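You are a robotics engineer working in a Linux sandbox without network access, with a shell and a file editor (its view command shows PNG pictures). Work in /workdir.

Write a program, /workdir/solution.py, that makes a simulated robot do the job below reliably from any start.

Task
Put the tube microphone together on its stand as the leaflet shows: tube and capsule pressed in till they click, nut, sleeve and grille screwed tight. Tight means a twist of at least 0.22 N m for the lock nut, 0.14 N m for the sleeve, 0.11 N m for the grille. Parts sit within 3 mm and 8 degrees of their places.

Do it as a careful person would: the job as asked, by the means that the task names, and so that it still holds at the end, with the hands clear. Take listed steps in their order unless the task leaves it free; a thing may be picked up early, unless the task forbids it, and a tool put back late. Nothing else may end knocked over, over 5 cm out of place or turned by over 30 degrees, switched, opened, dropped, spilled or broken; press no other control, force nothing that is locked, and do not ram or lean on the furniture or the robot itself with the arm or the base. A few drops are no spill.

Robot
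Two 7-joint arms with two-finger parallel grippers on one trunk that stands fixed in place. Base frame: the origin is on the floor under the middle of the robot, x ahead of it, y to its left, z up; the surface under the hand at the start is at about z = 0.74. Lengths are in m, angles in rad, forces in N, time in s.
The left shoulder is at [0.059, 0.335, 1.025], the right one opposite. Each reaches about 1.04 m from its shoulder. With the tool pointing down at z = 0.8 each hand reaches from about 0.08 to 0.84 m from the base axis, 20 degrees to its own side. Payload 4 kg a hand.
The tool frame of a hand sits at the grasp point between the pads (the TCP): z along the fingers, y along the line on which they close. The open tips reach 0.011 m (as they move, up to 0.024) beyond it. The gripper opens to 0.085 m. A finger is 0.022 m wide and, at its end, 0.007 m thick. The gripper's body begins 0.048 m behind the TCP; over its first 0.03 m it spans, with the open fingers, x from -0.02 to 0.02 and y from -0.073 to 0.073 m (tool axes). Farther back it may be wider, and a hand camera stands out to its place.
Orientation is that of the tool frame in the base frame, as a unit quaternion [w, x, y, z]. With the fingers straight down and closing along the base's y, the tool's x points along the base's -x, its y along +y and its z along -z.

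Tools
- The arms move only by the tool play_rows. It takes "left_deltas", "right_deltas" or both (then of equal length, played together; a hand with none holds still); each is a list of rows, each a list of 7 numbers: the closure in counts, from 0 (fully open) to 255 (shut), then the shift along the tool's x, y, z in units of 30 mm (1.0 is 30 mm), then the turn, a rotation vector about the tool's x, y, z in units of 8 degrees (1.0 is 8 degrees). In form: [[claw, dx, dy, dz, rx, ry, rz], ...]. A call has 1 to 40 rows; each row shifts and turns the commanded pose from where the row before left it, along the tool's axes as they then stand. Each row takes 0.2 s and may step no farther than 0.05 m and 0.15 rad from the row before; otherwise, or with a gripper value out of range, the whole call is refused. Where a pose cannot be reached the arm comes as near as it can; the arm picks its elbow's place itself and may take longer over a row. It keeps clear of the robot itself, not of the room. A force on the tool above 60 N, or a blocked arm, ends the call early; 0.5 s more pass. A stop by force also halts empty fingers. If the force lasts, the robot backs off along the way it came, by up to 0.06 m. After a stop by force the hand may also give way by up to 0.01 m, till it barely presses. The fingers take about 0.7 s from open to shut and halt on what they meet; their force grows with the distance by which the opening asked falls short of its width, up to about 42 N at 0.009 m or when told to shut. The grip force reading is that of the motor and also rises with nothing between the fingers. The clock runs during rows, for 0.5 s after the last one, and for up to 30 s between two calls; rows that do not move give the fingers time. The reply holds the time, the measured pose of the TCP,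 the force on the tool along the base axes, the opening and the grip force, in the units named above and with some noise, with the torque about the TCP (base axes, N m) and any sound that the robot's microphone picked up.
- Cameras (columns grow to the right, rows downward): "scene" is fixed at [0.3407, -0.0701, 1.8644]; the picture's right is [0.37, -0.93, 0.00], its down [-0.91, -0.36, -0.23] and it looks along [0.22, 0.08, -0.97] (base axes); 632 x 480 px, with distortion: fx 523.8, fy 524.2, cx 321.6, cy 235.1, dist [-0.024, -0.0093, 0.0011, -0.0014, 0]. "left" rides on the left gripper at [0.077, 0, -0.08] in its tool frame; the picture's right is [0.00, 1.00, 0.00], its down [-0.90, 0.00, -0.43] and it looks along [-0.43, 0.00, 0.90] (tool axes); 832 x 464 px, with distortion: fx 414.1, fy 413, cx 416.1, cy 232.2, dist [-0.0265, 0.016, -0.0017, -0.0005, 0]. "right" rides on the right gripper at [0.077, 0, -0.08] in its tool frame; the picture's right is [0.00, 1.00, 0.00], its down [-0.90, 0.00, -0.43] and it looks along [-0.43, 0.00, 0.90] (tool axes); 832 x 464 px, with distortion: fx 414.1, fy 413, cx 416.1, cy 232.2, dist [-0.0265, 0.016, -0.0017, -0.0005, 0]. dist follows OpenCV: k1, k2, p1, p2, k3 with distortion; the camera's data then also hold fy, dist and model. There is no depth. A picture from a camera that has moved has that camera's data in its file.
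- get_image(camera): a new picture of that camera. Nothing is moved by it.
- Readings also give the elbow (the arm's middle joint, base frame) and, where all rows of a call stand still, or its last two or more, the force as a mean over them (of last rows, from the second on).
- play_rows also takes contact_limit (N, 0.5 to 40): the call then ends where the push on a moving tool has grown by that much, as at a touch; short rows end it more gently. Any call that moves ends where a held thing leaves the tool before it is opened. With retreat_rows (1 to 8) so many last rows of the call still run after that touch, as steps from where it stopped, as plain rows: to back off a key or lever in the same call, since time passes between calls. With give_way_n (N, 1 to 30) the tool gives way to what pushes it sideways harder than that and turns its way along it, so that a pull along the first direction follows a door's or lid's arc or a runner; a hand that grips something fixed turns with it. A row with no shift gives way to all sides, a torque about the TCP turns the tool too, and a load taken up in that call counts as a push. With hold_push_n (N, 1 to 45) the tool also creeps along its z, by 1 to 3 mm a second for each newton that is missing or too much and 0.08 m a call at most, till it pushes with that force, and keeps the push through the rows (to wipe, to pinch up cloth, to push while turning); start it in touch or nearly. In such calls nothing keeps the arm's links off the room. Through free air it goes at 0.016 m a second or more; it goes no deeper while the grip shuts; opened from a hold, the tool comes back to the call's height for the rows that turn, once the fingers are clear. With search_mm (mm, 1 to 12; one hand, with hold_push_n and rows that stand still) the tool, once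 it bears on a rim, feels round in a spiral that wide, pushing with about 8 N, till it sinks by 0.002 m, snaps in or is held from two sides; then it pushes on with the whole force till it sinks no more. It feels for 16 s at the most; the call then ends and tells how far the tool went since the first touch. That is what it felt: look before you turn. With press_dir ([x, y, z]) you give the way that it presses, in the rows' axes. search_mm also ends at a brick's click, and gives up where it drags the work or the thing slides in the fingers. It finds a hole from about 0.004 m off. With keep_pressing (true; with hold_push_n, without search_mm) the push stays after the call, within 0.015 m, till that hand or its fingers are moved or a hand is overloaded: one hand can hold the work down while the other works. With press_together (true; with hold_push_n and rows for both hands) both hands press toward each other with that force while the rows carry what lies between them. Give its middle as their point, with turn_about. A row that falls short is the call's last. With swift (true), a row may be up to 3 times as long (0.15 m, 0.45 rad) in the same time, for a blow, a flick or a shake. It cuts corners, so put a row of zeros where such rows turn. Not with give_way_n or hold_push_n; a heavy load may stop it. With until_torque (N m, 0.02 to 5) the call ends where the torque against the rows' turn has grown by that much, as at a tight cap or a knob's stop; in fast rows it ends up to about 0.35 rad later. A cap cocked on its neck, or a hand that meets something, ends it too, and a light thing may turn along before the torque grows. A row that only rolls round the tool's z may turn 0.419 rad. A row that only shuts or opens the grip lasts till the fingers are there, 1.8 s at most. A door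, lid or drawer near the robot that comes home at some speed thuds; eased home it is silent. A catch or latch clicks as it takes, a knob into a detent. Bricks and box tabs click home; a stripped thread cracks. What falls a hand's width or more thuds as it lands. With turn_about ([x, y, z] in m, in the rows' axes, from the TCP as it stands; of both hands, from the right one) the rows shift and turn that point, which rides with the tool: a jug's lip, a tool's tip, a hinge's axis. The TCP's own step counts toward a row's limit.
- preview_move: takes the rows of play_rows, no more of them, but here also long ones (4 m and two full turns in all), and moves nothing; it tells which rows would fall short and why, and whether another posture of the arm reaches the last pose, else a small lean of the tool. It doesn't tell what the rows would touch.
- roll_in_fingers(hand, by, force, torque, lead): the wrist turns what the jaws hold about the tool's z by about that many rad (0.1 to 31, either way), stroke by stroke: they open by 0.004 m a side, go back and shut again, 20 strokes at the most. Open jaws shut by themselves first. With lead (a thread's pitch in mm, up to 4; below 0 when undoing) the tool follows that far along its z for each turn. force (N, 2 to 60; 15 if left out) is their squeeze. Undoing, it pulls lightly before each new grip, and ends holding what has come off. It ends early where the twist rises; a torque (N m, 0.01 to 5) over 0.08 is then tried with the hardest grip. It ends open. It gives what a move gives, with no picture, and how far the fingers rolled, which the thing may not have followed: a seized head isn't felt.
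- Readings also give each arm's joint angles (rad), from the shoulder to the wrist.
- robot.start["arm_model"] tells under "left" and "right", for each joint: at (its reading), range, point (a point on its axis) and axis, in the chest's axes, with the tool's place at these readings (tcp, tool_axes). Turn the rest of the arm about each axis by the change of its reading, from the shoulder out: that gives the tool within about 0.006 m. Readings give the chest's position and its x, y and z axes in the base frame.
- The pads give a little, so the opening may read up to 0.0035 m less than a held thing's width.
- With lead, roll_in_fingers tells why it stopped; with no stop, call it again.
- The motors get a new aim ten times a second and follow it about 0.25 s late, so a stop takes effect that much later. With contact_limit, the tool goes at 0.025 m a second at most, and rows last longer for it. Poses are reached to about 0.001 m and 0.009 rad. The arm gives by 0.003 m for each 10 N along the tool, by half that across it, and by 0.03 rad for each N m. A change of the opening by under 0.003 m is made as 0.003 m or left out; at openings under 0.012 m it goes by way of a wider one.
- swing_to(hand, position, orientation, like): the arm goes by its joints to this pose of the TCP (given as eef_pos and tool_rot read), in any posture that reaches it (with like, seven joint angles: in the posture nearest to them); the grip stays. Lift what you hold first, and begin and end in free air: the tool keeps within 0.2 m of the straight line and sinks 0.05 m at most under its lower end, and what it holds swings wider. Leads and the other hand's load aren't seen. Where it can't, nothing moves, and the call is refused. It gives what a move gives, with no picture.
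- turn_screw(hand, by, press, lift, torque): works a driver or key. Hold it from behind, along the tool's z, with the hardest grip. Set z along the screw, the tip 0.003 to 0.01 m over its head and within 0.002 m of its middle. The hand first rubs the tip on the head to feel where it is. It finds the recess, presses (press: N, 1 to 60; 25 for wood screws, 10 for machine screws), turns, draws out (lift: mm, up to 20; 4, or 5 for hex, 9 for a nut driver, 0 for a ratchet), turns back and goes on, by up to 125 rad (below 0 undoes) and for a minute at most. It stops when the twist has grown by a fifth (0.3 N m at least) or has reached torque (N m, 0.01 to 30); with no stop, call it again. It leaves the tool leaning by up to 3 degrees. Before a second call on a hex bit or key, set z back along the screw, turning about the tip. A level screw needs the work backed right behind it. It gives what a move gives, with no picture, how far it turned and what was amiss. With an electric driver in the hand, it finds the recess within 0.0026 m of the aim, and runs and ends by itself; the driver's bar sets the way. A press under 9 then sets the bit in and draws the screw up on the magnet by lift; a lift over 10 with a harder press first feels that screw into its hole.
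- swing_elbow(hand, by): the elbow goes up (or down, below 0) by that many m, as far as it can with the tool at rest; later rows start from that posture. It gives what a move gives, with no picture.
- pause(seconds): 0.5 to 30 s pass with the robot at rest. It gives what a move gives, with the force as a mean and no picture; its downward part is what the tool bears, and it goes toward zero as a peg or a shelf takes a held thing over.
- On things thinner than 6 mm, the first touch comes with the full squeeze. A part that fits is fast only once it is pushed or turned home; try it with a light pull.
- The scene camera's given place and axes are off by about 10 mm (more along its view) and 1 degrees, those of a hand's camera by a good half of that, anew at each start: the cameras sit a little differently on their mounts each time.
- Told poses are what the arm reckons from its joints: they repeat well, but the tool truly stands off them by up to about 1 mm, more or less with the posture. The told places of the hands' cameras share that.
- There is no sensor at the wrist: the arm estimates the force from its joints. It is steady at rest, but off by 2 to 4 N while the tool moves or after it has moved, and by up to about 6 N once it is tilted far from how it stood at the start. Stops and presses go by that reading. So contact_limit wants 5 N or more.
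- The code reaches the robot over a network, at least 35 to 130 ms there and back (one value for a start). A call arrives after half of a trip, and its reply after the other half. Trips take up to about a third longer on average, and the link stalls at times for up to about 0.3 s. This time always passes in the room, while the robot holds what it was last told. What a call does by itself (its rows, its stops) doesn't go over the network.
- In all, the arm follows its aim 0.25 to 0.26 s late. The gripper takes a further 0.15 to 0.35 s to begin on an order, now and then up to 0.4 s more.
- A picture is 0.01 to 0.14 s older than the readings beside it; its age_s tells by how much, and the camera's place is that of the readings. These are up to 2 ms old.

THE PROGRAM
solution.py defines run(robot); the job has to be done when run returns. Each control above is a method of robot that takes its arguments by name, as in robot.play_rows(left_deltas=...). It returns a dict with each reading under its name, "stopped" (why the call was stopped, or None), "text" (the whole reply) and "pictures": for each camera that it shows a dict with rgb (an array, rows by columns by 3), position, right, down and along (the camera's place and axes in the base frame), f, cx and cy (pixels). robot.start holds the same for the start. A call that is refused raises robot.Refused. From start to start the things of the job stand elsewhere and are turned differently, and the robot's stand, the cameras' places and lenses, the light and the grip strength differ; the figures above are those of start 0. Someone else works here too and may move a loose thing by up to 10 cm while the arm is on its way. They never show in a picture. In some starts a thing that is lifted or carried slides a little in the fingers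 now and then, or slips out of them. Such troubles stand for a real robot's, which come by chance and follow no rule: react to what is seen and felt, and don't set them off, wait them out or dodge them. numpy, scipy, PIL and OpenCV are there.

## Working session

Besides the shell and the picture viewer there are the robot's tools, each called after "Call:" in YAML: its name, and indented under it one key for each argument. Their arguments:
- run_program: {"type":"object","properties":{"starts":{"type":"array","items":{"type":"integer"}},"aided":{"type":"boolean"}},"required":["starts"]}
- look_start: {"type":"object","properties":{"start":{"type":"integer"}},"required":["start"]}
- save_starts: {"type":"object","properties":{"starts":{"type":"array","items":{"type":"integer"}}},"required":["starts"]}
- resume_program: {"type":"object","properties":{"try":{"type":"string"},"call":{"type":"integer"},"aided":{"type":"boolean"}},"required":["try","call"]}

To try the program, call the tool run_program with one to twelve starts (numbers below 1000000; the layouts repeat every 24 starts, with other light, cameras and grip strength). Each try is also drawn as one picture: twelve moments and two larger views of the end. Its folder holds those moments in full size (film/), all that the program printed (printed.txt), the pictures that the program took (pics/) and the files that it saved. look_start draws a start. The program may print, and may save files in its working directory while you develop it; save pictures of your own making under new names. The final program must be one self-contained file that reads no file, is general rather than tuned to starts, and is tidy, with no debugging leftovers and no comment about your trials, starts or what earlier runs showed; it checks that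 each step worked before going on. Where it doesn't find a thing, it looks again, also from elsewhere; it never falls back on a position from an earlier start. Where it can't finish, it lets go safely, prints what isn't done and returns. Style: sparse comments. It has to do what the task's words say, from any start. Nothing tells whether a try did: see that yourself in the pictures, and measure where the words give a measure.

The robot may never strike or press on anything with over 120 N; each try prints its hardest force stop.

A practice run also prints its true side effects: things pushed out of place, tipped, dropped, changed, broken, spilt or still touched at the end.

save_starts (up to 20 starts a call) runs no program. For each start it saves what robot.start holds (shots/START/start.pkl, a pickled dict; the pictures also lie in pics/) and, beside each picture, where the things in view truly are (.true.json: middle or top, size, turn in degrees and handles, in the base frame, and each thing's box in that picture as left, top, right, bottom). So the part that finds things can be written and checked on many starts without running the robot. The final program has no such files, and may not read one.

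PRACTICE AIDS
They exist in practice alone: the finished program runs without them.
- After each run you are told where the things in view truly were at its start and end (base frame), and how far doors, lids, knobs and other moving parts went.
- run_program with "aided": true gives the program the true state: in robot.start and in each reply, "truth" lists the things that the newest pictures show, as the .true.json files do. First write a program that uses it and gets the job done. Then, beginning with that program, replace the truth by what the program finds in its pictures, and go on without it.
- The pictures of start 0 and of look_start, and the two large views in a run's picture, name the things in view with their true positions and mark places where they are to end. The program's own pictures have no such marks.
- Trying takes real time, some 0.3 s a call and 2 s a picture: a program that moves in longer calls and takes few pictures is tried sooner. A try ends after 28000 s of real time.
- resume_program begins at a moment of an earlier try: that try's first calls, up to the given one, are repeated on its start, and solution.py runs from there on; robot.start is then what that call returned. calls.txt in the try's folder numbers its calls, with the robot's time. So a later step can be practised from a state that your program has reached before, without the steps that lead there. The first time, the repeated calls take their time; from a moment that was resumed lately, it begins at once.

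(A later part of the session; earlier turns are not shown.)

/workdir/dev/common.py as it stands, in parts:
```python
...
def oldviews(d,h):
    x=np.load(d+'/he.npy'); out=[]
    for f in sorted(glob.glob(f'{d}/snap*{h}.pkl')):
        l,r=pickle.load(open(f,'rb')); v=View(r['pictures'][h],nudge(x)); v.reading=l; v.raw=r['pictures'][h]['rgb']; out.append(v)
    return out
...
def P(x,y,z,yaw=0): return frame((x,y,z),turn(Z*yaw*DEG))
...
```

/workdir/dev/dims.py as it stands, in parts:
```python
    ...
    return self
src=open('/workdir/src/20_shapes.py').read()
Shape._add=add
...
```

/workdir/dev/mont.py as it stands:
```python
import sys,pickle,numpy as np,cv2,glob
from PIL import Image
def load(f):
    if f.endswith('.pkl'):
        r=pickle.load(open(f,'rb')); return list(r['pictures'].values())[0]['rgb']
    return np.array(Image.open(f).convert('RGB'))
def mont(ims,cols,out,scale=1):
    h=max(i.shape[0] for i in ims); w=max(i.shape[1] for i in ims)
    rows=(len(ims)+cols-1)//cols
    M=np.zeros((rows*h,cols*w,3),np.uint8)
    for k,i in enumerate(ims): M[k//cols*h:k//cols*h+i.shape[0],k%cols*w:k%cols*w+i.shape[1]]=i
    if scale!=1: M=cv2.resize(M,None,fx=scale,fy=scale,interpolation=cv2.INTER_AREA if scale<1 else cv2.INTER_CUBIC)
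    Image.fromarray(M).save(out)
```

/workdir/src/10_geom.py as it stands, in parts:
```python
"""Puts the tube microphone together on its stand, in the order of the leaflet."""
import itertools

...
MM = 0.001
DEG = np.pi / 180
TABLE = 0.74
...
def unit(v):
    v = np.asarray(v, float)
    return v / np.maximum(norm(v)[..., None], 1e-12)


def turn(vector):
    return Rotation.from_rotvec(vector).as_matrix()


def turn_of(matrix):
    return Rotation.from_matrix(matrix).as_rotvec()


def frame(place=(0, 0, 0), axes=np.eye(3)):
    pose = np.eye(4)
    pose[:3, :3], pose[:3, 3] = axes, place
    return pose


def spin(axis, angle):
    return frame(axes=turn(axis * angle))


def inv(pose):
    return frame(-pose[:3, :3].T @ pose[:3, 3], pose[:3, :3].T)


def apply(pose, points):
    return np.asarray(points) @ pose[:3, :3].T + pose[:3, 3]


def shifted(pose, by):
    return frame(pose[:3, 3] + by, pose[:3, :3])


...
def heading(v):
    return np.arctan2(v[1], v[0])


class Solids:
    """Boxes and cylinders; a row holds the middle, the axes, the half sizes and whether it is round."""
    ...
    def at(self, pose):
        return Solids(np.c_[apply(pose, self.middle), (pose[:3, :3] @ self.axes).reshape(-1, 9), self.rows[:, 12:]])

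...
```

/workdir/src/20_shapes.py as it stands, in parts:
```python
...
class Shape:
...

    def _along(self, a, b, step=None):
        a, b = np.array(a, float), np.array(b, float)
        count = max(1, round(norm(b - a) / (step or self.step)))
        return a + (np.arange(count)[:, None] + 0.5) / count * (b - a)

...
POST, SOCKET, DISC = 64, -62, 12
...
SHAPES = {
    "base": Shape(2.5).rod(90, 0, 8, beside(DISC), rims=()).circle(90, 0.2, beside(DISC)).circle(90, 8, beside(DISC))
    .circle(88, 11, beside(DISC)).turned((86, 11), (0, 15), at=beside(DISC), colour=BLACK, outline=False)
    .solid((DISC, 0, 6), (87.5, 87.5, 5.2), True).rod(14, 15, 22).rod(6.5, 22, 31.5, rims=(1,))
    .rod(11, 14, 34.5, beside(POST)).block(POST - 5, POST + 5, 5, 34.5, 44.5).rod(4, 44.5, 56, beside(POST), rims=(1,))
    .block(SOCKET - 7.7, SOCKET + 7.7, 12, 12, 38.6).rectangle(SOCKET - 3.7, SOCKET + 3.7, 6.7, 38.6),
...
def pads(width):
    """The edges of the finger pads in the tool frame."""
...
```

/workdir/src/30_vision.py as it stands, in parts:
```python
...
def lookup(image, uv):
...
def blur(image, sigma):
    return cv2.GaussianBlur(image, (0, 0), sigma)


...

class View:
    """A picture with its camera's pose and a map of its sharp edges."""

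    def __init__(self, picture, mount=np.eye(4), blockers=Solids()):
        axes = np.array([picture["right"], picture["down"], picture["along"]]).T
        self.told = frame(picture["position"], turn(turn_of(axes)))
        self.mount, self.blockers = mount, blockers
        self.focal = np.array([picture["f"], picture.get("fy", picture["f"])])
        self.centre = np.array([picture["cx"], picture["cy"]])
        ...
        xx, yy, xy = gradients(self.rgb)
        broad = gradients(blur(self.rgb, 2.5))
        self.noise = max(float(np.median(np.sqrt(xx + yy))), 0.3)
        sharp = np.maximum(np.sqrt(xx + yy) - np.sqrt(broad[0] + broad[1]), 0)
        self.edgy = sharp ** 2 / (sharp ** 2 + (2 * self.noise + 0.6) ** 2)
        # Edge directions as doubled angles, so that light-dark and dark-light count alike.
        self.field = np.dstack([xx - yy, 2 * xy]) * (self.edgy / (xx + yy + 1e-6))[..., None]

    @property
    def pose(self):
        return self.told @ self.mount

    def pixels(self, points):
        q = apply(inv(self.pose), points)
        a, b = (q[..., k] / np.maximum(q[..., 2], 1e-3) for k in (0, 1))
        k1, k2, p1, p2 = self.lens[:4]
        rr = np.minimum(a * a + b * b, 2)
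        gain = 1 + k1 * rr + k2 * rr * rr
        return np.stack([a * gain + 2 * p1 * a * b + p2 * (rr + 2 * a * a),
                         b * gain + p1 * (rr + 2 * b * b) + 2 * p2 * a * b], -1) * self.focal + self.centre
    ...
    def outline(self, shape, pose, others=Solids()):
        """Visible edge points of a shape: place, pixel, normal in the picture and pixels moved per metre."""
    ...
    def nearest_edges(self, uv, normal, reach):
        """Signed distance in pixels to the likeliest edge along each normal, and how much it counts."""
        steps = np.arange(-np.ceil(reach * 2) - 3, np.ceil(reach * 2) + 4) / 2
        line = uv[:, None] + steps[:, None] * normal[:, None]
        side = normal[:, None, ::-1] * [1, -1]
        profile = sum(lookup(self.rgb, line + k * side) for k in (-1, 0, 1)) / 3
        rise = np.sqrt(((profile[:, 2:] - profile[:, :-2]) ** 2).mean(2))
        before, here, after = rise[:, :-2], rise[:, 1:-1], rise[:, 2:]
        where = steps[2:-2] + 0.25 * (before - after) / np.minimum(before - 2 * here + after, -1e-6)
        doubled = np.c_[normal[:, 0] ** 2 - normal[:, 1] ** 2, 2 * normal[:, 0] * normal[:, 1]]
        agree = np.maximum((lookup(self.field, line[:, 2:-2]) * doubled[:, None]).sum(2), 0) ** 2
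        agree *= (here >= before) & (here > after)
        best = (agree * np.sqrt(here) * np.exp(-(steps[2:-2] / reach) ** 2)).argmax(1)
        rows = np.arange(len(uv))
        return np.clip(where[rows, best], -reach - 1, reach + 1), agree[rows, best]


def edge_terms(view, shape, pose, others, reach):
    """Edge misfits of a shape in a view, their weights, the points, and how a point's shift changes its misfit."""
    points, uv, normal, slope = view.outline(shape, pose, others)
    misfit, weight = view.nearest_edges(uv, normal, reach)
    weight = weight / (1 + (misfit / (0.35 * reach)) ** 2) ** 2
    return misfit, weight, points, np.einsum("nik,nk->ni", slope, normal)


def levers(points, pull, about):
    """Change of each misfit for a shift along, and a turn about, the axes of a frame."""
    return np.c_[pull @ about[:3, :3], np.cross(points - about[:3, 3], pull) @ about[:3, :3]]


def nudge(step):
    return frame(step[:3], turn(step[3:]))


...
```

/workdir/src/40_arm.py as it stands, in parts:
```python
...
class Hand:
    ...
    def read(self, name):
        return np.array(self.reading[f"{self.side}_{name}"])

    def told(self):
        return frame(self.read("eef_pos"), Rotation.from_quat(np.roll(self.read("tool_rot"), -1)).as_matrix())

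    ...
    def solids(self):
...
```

```bash
cd /workdir; python3 - <<'E'
s=open('src/20_shapes.py').read()
s=s.replace('''    def _along(self''','''    def join(self, other, at):
        for name in ("edges", "skin", "spots"):
            rows = getattr(other, name)
            rows = np.c_[apply(at, rows[:, :3]), rows[:, 3:6] @ at[:3, :3].T, rows[:, 6:]]
            setattr(self, name, np.vstack([getattr(self, name), rows]))
        self.solids += other.solids.at(at)
        self.hull += other.hull.at(at)
        return self

    def _along(self''')
open('src/20_shapes.py','w').write(s)
s=open('src/30_vision.py').read()
s=s.replace('''    @property
    def pose(self):
        return self.told @ self.mount
''','''        self.blurred = {0: self.field}

    @property
    def pose(self):
        return self.told @ self.mount

    def soft_field(self, sigma):
        if sigma not in self.blurred:
            self.blurred[sigma] = blur(self.field, sigma) * np.hypot(1, sigma / 1.2).astype(np.float32)
        return self.blurred[sigma]
''').replace('''[..., None]

        self.blurred''','''[..., None]
        self.blurred''')
s=s.replace('''        doubled = np.c_[normal[:, 0] ** 2 - normal[:, 1] ** 2, 2 * normal[:, 0] * normal[:, 1]]
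''','').replace("* doubled[:, None])","* doubled(normal)[:, None])")
s=s.replace('''class View:''','''def doubled(normal):
    return np.c_[normal[:, 0] ** 2 - normal[:, 1] ** 2, 2 * normal[:, 0] * normal[:, 1]]


class View:''')
s=s.replace("weight / (1 + (misfit / (0.35 * reach)) ** 2) ** 2","weight / (1 + (misfit / (0.6 * reach)) ** 2) ** 2")
s+='''
def grid(reach, step, axes=(X, Y)):
    line = np.arange(-round(reach / step), round(reach / step) + 1) * step
    return np.array(list(itertools.product(line, repeat=len(axes)))) @ np.array(axes)


def edge_scores(view, shape, pose, shifts, others, sigma, most=160):
    """For each shift of the pose, how well the picture's edges agree with the shape's, summed; and their count."""
    points, _, normal, _ = view.outline(shape, pose, others)
    pick = np.linspace(0, len(points) - 1, min(most, len(points))).astype(int)
    found = lookup(view.soft_field(sigma), view.pixels(points[pick] + shifts[:, None]))
    share = len(points) / max(len(pick), 1)
    return np.einsum("snk,nk->s", found, doubled(normal[pick])) * share, len(points)


def seek(shape, poses, views, shifts, others=Solids(), sigma=1.5, most=160):
    """The best of the poses with the best of the shifts, and its score."""
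    scores = []
    for pose in poses:
        sums, counts = zip(*(edge_scores(view, shape, pose, shifts, others, sigma, most) for view in views))
        scores.append(sum(sums) / (sum(counts) + 10))
    k, j = np.unravel_index(np.argmax(scores), (len(poses), len(shifts)))
    return shifted(poses[k], shifts[j]), scores[k][j]


def turned_about(pose, point, angles):
    return [frame(point) @ spin(Z, angle) @ frame(-point) @ pose for angle in angles]


def calibrate(views, base):
    """How a hand's camera truly sits, from its views of the open fingers and of the stand base."""
    shape, fingers = SHAPES["base"], pads(OPEN)
    bare = [copy.copy(view) for view in views]
    for view in bare:
        view.blockers = Solids()
    shifts = grid(16 * MM, 1.6 * MM, (X, Y, Z))
    scores = sum(edge_scores(view, fingers, view.tool, -shifts @ view.pose[:3, :3].T, Solids(), 3)[0] for view in bare)
    mount = views[0].mount @ frame(shifts[scores.argmax()])
    spread = np.r_[0.02, 0.02, 0.001, 2e-4, 2e-4, 0.2, 0.008, 0.008, 0.008, 0.012, 0.012, 0.012]
    for k, reach in enumerate((8, 5, 0, 8, 6, 4, 3, 2, 2, 1.5, 1.5)):
        for view in views + bare:
            view.mount = mount
        if not reach:
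            base = seek(shape, [base], views, grid(0.036, 0.002), sigma=4)[0]
            middle = apply(base, X * DISC * MM)
            base = seek(shape, turned_about(base, middle, np.arange(120) * 3 * DEG), views, grid(0.002, 0.002),
                        sigma=3, most=600)[0]
            continue
        normal = np.eye(12)
        right = np.r_[0, 0, TABLE - base[2, 3], np.cross(base[:3, 2], Z)[:2], 0, -mount[:3, 3], -turn_of(mount[:3, :3])]
        right, support = right / spread, []
        for view, thing, pose in [(v, fingers, v.tool) for v in bare] + [(v, shape, base) for v in views if k > 1]:
            misfit, weight, points, pull = edge_terms(view, thing, pose, Solids(), reach)
            support.append(weight.sum() / (len(weight) + 10))
            weight = weight if thing is shape else weight / len(views)
            lever = np.c_[levers(points, pull, frame(base[:3, 3])) * (thing is shape), -levers(points, pull, view.pose)]
            lever *= spread
            normal, right = normal + (lever.T * weight) @ lever, right + (lever.T * weight) @ misfit
        step = np.linalg.solve(normal, right) * spread
        base, mount = frame(base[:3, 3] + step[:3], turn(step[3:6]) @ base[:3, :3]), mount @ nudge(step[6:])
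    return mount, base, min(support[len(views):])

'''
open('src/30_vision.py','w').write(s)
s=open('src/10_geom.py').read()
s=s.replace("import itertools","import copy\nimport itertools")
open('src/10_geom.py','w').write(s)
E
cat > dev/t_cal.py <<'E'
exec(open('/workdir/dev/common.py').read())
for d,h,sets,b in [('runs/005_start18','left',[range(10),[0,3,6],[0,1,7],[2,4,5],[3,8,9],[0,3],[5,6,7]],P(.51,.13,.74,30)),('runs/006_start0','right',[[4,5,6]],P(.68,.04,.74,30))]:
    A=oldviews(d,h); m0=A[0].mount; print('sift',m0[:3,3]/MM,turn_of(m0[:3,:3])/DEG)
    for s in sets:
        V=[copy.copy(A[i]) for i in s]
        for v in V: v.mount=np.eye(4); v.tool=v.told@inv(CAMERA)
        t=time.time(); m,base,sup=calibrate(V,b)
        tcp=apply(CAMERA@m@inv(m0)@inv(CAMERA),[[0,0,0.02],[0,0,0.1]])-[[0,0,.02],[0,0,.1]]
        print(list(s),(m[:3,3]/MM).round(2),(turn_of(m[:3,:3])/DEG).round(2),base[:3,3],round(heading(base[:3,0])/DEG,2),round(sup,2),(tcp/MM).round(2).tolist(),round(time.time()-t,1))
E
python3 dev/t_cal.py
```

```text
sift [ 1.4208  2.7575 -7.9527] [ 0.4141 -0.1983 -0.0081]
[0, 1, 2, 3, 4, 5, 6, 7, 8, 9] [ 1.42  3.05 -8.02] [ 0.49 -0.21  0.06] [0.494  0.1473 0.7402] -179.76 0.19 [[-0.09, -0.05, -0.09], [0.01, -0.01, -0.09]] 5.5
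[0, 3, 6] [ 1.56  3.   -8.  ] [ 0.48 -0.25  0.13] [0.494  0.1473 0.7402] -179.94 0.2 [[-0.08, -0.03, -0.06], [0.01, -0.01, -0.06]] 1.6
[0, 1, 7] [ 1.19  3.15 -8.09] [ 0.53 -0.18 -0.04] [0.4939 0.1473 0.7402] -179.75 0.19 [[-0.08, -0.17, -0.13], [0.07, -0.16, -0.14]] 1.7
[2, 4, 5] [ 1.47  2.95 -8.39] [ 0.45 -0.22  0.1 ] [0.494  0.1473 0.7406] -179.7 0.26 [[0.08, -0.04, -0.43], [0.13, -0.0, -0.43]] 1.6
[3, 8, 9] [ 1.19  2.99 -8.24] [ 0.44 -0.14  0.  ] [0.4939 0.1472 0.7405] -179.65 0.2 [[-0.03, -0.1, -0.32], [0.01, -0.02, -0.32]] 1.6
[0, 3] [ 1.25  3.01 -8.21] [ 0.45 -0.18 -0.02] [0.494  0.1474 0.7405] -179.74 0.42 [[-0.04, -0.12, -0.29], [0.02, -0.1, -0.29]] 1.0
[5, 6, 7] [ 0.93  1.79 -8.94] [-0.06 -0.03 -0.1 ] [0.4941 0.1474 0.7413] -179.44 0.26 [[0.4, -0.06, -1.12], [-0.26, 0.1, -1.12]] 1.4
sift [ 0.2884  0.3168 -7.4357] [ 0.6244 -0.2971  0.3684]
[4, 5, 6] [ 1.92  0.38 -6.7 ] [ 0.64 -0.76  0.85] [0.6819 0.037  0.7404] -101.51 0.25 [[-0.33, 0.35, 0.65], [-0.31, 0.05, 0.65]] 1.6
```

```bash
cd /workdir; ls -la . src dev runs; wc -l src/*; cat src/10_geom.py src/20_shapes.py
```

```text
.:
total 44
drwxr-xr-x  8 agent agent 4096 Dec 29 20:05 .
drwxr-xr-x 22 root  root  4096 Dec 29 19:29 ..
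drwxr-xr-x  2 agent agent 4096 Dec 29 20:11 dev
drwxr-xr-x  2 agent agent 4096 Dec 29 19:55 pics
drwxr-xr-x  6 agent agent 4096 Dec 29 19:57 runs
drwxr-xr-x 26 agent agent 4096 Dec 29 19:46 shots
-rw-r--r--  1 agent agent 6755 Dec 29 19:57 solution.py
drwxr-xr-x  2 agent agent 4096 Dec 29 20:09 src
drwxr-xr-x  3 agent agent 4096 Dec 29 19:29 start0
-rw-r--r--  1 agent agent  494 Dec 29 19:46 tab.py

dev:
total 52
drwxr-xr-x 2 agent agent 4096 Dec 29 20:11 .
drwxr-xr-x 8 agent agent 4096 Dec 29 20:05 ..
-rw-r--r-- 1 agent agent 2350 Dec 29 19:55 ba0.py
-rw-r--r-- 1 agent agent  781 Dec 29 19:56 ba1.py
-rw-r--r-- 1 agent agent 2462 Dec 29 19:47 base0.py
-rw-r--r-- 1 agent agent 1457 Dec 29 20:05 common.py
-rw-r--r-- 1 agent agent 3178 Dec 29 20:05 dims.py
-rw-r--r-- 1 agent agent 3172 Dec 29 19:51 kin0.py
-rw-r--r-- 1 agent agent  655 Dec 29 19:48 mont.py
-rw-r--r-- 1 agent agent 1689 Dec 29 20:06 prof.py
-rw-r--r-- 1 agent agent 1368 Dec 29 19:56 rect.py
-rw-r--r-- 1 agent agent  759 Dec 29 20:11 t_cal.py
-rw-r--r-- 1 agent agent  625 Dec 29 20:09 t_ik.py

runs:
total 24
drwxr-xr-x 6 agent agent 4096 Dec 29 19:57 .
drwxr-xr-x 8 agent agent 4096 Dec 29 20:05 ..
drwxr-xr-x 3 agent agent 4096 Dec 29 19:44 002_start1
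drwxr-xr-x 4 agent agent 4096 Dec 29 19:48 004_start0
drwxr-xr-x 4 agent agent 4096 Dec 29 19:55 005_start18
drwxr-xr-x 4 agent agent 4096 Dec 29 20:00 006_start0

src:
total 52
drwxr-xr-x 2 agent agent  4096 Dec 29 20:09 .
drwxr-xr-x 8 agent agent  4096 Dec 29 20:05 ..
-rw-r--r-- 1 agent agent  3733 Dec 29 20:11 10_geom.py
-rw-r--r-- 1 agent agent  8572 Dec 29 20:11 20_shapes.py
-rw-r--r-- 1 agent agent 10213 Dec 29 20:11 30_vision.py
-rw-r--r-- 1 agent agent 14978 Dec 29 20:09 40_arm.py
  119 src/10_geom.py
  156 src/20_shapes.py
  198 src/30_vision.py
  308 src/40_arm.py
  781 total
"""Puts the tube microphone together on its stand, in the order of the leaflet."""
import copy
import itertools

import cv2
import numpy as np
from scipy.spatial.transform import Rotation

MM = 0.001
DEG = np.pi / 180
TABLE = 0.74
HANDS = ("left", "right")
X, Y, Z = np.eye(3)


class Trouble(Exception):
    """A step did not go as planned."""


# ---------------------------------------------------------------- geometry

def norm(v):
    return np.linalg.norm(v, axis=-1)


def unit(v):
    v = np.asarray(v, float)
    return v / np.maximum(norm(v)[..., None], 1e-12)


def turn(vector):
    return Rotation.from_rotvec(vector).as_matrix()


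def turn_of(matrix):
    return Rotation.from_matrix(matrix).as_rotvec()


def frame(place=(0, 0, 0), axes=np.eye(3)):
    pose = np.eye(4)
    pose[:3, :3], pose[:3, 3] = axes, place
    return pose


def spin(axis, angle):
    return frame(axes=turn(axis * angle))


def inv(pose):
    return frame(-pose[:3, :3].T @ pose[:3, 3], pose[:3, :3].T)


def apply(pose, points):
    return np.asarray(points) @ pose[:3, :3].T + pose[:3, 3]


def shifted(pose, by):
    return frame(pose[:3, 3] + by, pose[:3, :3])


def apart(a, b):
    """Distance and angle between two poses."""
    return norm(a[:3, 3] - b[:3, 3]), norm(turn_of(a[:3, :3].T @ b[:3, :3]))


def heading(v):
    return np.arctan2(v[1], v[0])


class Solids:
    """Boxes and cylinders; a row holds the middle, the axes, the half sizes and whether it is round."""

    def __init__(self, rows=()):
        self.rows = np.reshape(rows, (-1, 16))
        self.middle, self.half = self.rows[:, :3], self.rows[:, 12:15]
        self.axes, self.round = self.rows[:, 3:12].reshape(-1, 3, 3), self.rows[:, 15] > 0

    @staticmethod
    def one(pose, half, is_round=False):
        return Solids(np.r_[pose[:3, 3], pose[:3, :3].ravel(), half, is_round])

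    def __add__(self, other):
        return Solids(np.vstack([self.rows, other.rows]))

    def at(self, pose):
        return Solids(np.c_[apply(pose, self.middle), (pose[:3, :3] @ self.axes).reshape(-1, 9), self.rows[:, 12:]])

    def local(self, points):
        return (points[None] - self.middle[:, None]) @ self.axes

    def distance(self, points):
        flat = points.reshape(-1, 3)
        best = np.full(len(flat), 1.0)
        for middle, axes, half, is_round in zip(self.middle, self.axes, self.half, self.round):
            q = np.abs((flat - middle) @ axes)
            if is_round:
                q[:, 0], q[:, 1] = np.hypot(q[:, 0], q[:, 1]), -1
            q -= half
            out = np.maximum(q, 0)
            deep = np.minimum(np.maximum(np.maximum(q[:, 0], q[:, 1]), q[:, 2]), 0)
            best = np.minimum(best, np.sqrt(np.einsum("ij,ij->i", out, out)) + deep)
        return best.reshape(points.shape[:-1])

    def hide(self, points, eye, grow=0.0):
        """Which points have a solid between them and the eye."""
        if not len(self.rows) or not len(points):
            return np.zeros(len(points), bool)
        start = self.local(points)
        way = self.local(eye[None]) - start + 1e-12
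        half = np.maximum(self.half + grow, 1e-5)[:, None]
        t0, t1 = (-half - start) / way, (half - start) / way
        enter, leave = np.minimum(t0, t1).max(2), np.maximum(t0, t1).min(2)
        a, b = (way[..., :2] ** 2).sum(2), (way * start)[..., :2].sum(2)
        root = b * b - a * ((start[..., :2] ** 2).sum(2) - half[..., 0] ** 2)
        width = np.sqrt(np.maximum(root, 0))
        enter = np.where(self.round[:, None], np.maximum(enter, (-b - width) / a), enter)
        leave = np.where(self.round[:, None], np.minimum(leave, (-b + width) / a), leave)
        return (np.maximum(enter, 0) < np.minimum(leave, 1)).any(0)


# ---------------------------------------------------------------- shapes of the things (sizes in mm)

class Shape:
    """Sharp edges, curved skin, coloured spots and solids of a thing in its own frame."""

    def __init__(self, step=2.0):
        self.step = step
        self.edges, self.skin, self.spots = np.zeros((0, 6)), np.zeros((0, 6)), np.zeros((0, 7))
        self.solids, self.hull = Solids(), Solids()

    def _add(self, name, points, ways, at, *extra):
        rows = np.c_[apply(at, points.reshape(-1, 3) * MM), ways.reshape(-1, 3) @ at[:3, :3].T]
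        rows = np.c_[rows, np.tile(extra, (len(rows), 1))]
        setattr(self, name, np.vstack([getattr(self, name), rows]))
        return self

    def join(self, other, at):
        for name in ("edges", "skin", "spots"):
            rows = getattr(other, name)
            rows = np.c_[apply(at, rows[:, :3]), rows[:, 3:6] @ at[:3, :3].T, rows[:, 6:]]
            setattr(self, name, np.vstack([getattr(self, name), rows]))
        self.solids += other.solids.at(at)
        self.hull += other.hull.at(at)
        return self

    def _along(self, a, b, step=None):
        a, b = np.array(a, float), np.array(b, float)
        count = max(1, round(norm(b - a) / (step or self.step)))
        return a + (np.arange(count)[:, None] + 0.5) / count * (b - a)

    def _round(self, count):
        angle = np.arange(count) * 2 * np.pi / count
        return np.c_[np.cos(angle), np.sin(angle), np.zeros(count)]

    def solid(self, middle, half, is_round=False, at=np.eye(4), opaque=True):
        piece = Solids.one(at @ frame(np.array(middle) * MM), np.array(half) * MM, is_round)
        self.hull += piece
        if opaque:
            self.solids += piece
        return self

    def circle(self, r, z, at=np.eye(4)):
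        out = self._round(max(12, round(2 * np.pi * r / self.step)))
        return self._add("edges", out * r + Z * z, np.cross(Z, out), at)

    def line(self, *corners, at=np.eye(4)):
        for a, b in zip(corners, corners[1:]):
            points = self._along(a, b)
            self._add("edges", points, np.tile(unit(np.subtract(b, a)), (len(points), 1)), at)
        return self

    def rectangle(self, x0, x1, y, z, at=np.eye(4)):
        return self.line((x0, -y, z), (x1, -y, z), (x1, y, z), (x0, y, z), (x0, -y, z), at=at)

    def turned(self, *profile, at=np.eye(4), colour=None, outline=True):
        """The surface swept by a profile of (r, z) points that runs with the outside to its right."""
        for a, b in zip(profile, profile[1:]):
            dr, dz = unit(np.subtract(b, a))
            for r, z in self._along(a, b) if outline and abs(dz) > 0.05 else ():
                out = self._round(60)
                self._add("skin", out * r + Z * z, out * dz - Z * dr, at)
            for r, z in self._along(a, b, 2 * self.step) if colour is not None else ():
                out = self._round(max(4, round(np.pi * r / self.step)))
                self._add("spots", out * r + Z * z, out * dz - Z * dr, at, colour)
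        return self

    def rod(self, r, z0, z1, at=np.eye(4), colour=None, rims=(0, 1), opaque=True):
        for k in rims:
            self.circle(r, (z0, z1)[k], at)
        self.turned((r, z0), (r, z1), at=at, colour=colour)
        return self.solid((0, 0, (z0 + z1) / 2), (r, r, (z1 - z0) / 2), True, at, opaque)

    def face(self, r0, r1, z, colour, at=np.eye(4)):
        """A flat ring; it faces up where r0 > r1."""
        return self.turned((r0, z), (r1, z), at=at, colour=colour)

    def block(self, x0, x1, y, z0, z1, at=np.eye(4), colour=None):
        self.rectangle(x0, x1, y, z0, at).rectangle(x0, x1, y, z1, at)
        for a, b in itertools.product((x0, x1), (-y, y)):
            self.line((a, b, z0), (a, b, z1), at=at)
        if colour is not None:
            for a in self._along([x0], [x1], 2 * self.step)[:, 0]:
                points = self._along((a, -y, z1), (a, y, z1), 2 * self.step)
                self._add("spots", points, np.tile(Z, (len(points), 1)), at, colour)
        return self.solid(((x0 + x1) / 2, 0, (z0 + z1) / 2), ((x1 - x0) / 2, y, (z1 - z0) / 2), at=at)

    def bend(self, r, z, radius, first, last, at=np.eye(4), colour=None):
        """A rounded rim: an arc about (r, z), swept round the axis."""
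        angle = np.linspace(first, last, round((last - first) / 9) + 1) * DEG
        count = max(24, round(2 * np.pi * (r + radius) / self.step))
        out = self._round(count)
        for k, a in enumerate(angle):
            normal = (out * np.cos(a) + Z * np.sin(a)) @ turn(Z * k * 2.4)
            self._add("skin", (out * r + Z * z) @ turn(Z * k * 2.4) + normal * radius, normal, at)
        profile = np.c_[r + radius * np.cos(angle), z + radius * np.sin(angle)][::5]
        return self.turned(*profile, at=at, colour=colour, outline=False)


def beside(x):
    return frame((x * MM, 0, 0))


BLACK, GREY, BRASS, TEAL, RED, WOOD, PAPER = range(7)
POST, SOCKET, DISC = 64, -62, 12
SCREEN = frame((0, 0, 0.165), turn(Y * 90 * DEG))
BOARD = spin(Y, -63 * DEG)

SHAPES = {
    "base": Shape(2.5).rod(90, 0, 8, beside(DISC), rims=()).circle(90, 0.2, beside(DISC)).circle(90, 8, beside(DISC))
    .circle(88, 11, beside(DISC)).turned((86, 11), (0, 15), at=beside(DISC), colour=BLACK, outline=False)
    .solid((DISC, 0, 6), (87.5, 87.5, 5.2), True).rod(14, 15, 22).rod(6.5, 22, 31.5, rims=(1,))
    .rod(11, 14, 34.5, beside(POST)).block(POST - 5, POST + 5, 5, 34.5, 44.5).rod(4, 44.5, 56, beside(POST), rims=(1,))
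    .block(SOCKET - 7.7, SOCKET + 7.7, 12, 12, 38.6).rectangle(SOCKET - 3.7, SOCKET + 3.7, 6.7, 38.6),
    "ring": Shape(1.5).rod(14.1, 0.4, 9.3, colour=RED).circle(7.4, 10).circle(7.4, 0)
    .face(14, 7.4, 10, RED).face(7.4, 14, 0, RED).solid((0, 0, 5), (13, 13, 5), True),
    "mount": Shape().rod(26.3, 0, 24.5, colour=BLACK).circle(24, 24.5).face(26, 0, 24.5, BLACK).face(0, 26, 0, BLACK)
    .bend(41, 3.5, 3.2, -180, 180, colour=BLACK).solid((0, 0, 4.5), (45, 45, 4.5), True, opaque=False)
    .block(POST - 12.6, POST + 12.6, 12.6, 0, 11.7, colour=BLACK).rectangle(POST - 5.6, POST + 5.6, 5.6, 11.7)
    .rectangle(POST - 5.6, POST + 5.6, 5.6, 0).block(41, POST - 12.6, 7, 0, 11.7),
    "nut": Shape(1.5).rod(14, 0, 17).circle(13, 18).solid((0, 0, 17), (13, 13, 1), True),
    "body": Shape().rod(23, 0, 29).rod(23, 29, 33, colour=BLACK, rims=(1,)).rod(23, 33, 35, rims=(1,))
    .rod(19.5, 36.5, 43.5, colour=BRASS).circle(6.5, 46).face(18, 7, 46, BRASS).solid((0, 0, 40), (17.5, 17.5, 6), True),
    "tube": Shape(1.5).rod(5.5, 0, 15, rims=(), opaque=False).rod(10.5, 9, 46, rims=(0,), opaque=False)
    .rod(6, 16.5, 38.5, colour=GREY).turned((9.5, 46), (6.5, 53), colour=GREY).circle(9.7, 46).circle(6.7, 53)
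    .solid((0, 0, 51), (7, 7, 6), True, opaque=False),
    "sleeve": Shape().rod(23, 0, 77.5, colour=TEAL).circle(20, 0).rod(19.5, 78, 84, colour=BRASS, rims=(1,))
    .circle(4.2, 86).face(18, 5, 86, BRASS).solid((0, 0, 82), (17.5, 17.5, 4), True),
    "capsule": Shape(1.5).rod(3.7, 1, 6).rod(12, 7, 19, colour=BRASS).rod(12, 19, 22, rims=(1,))
    .rod(12, 22, 28, colour=BRASS, rims=(1,)).face(4, 11, 6, BRASS),
    "grille": Shape().rod(23, 0, 12).circle(20.2, 0).rod(22.8, 12, 40, colour=GREY, rims=())
    .bend(5, 40, 17.8, 0, 90, colour=GREY).solid((0, 0, 46), (17, 17, 7), True)
    .solid((0, 0, 50), (14, 14, 8), True, opaque=False),
    "filter": Shape(3).block(-3, 3, 6, 0, 40).rod(6.1, 40, 120, colour=BLACK, rims=(0,))
    .bend(43, 0, 3.9, -180, 180, SCREEN).face(40, 0, 0, BLACK, SCREEN).face(0, 40, 0, BLACK, SCREEN)
    .solid((0, 0, 0), (44, 44, 1), True, SCREEN).solid((0, 0, 0), (47, 47, 4), True, SCREEN, opaque=False),
    "holder": Shape(4).block(-175, 35, 35, 0, 24, colour=WOOD).circle(6.8, 24, beside(-148))
    .circle(4.7, 24, beside(-85)),
    "leaflet": Shape(8).block(0, 297, 210, -4, 0, BOARD, PAPER).solid((140, 0, 60), (60, 210, 60), opaque=False),
}


def fingertip(width):
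    """How far the tips reach beyond the TCP at an opening."""
    return 0.05715 * np.sqrt(1 - ((width / 2 - 0.005) / 0.05715) ** 2) - 0.0322


def pads(width):
    """The edges of the finger pads in the tool frame."""
    shape, tip = Shape(1.5), fingertip(width) / MM
    for side in (1, -1):
        inner, outer, root = side * (width / MM / 2 + 0.3), side * (width / MM / 2 + 6.7), tip - 37.5
        shape.line((11, outer, tip - 16), (11, outer, tip - 5)).line((11, inner, root), (11, outer, root))
        shape.line((-11, inner, root + 3), (-11, inner, tip - 5)).line((-6, inner, tip), (6, inner, tip))
    return shape
```

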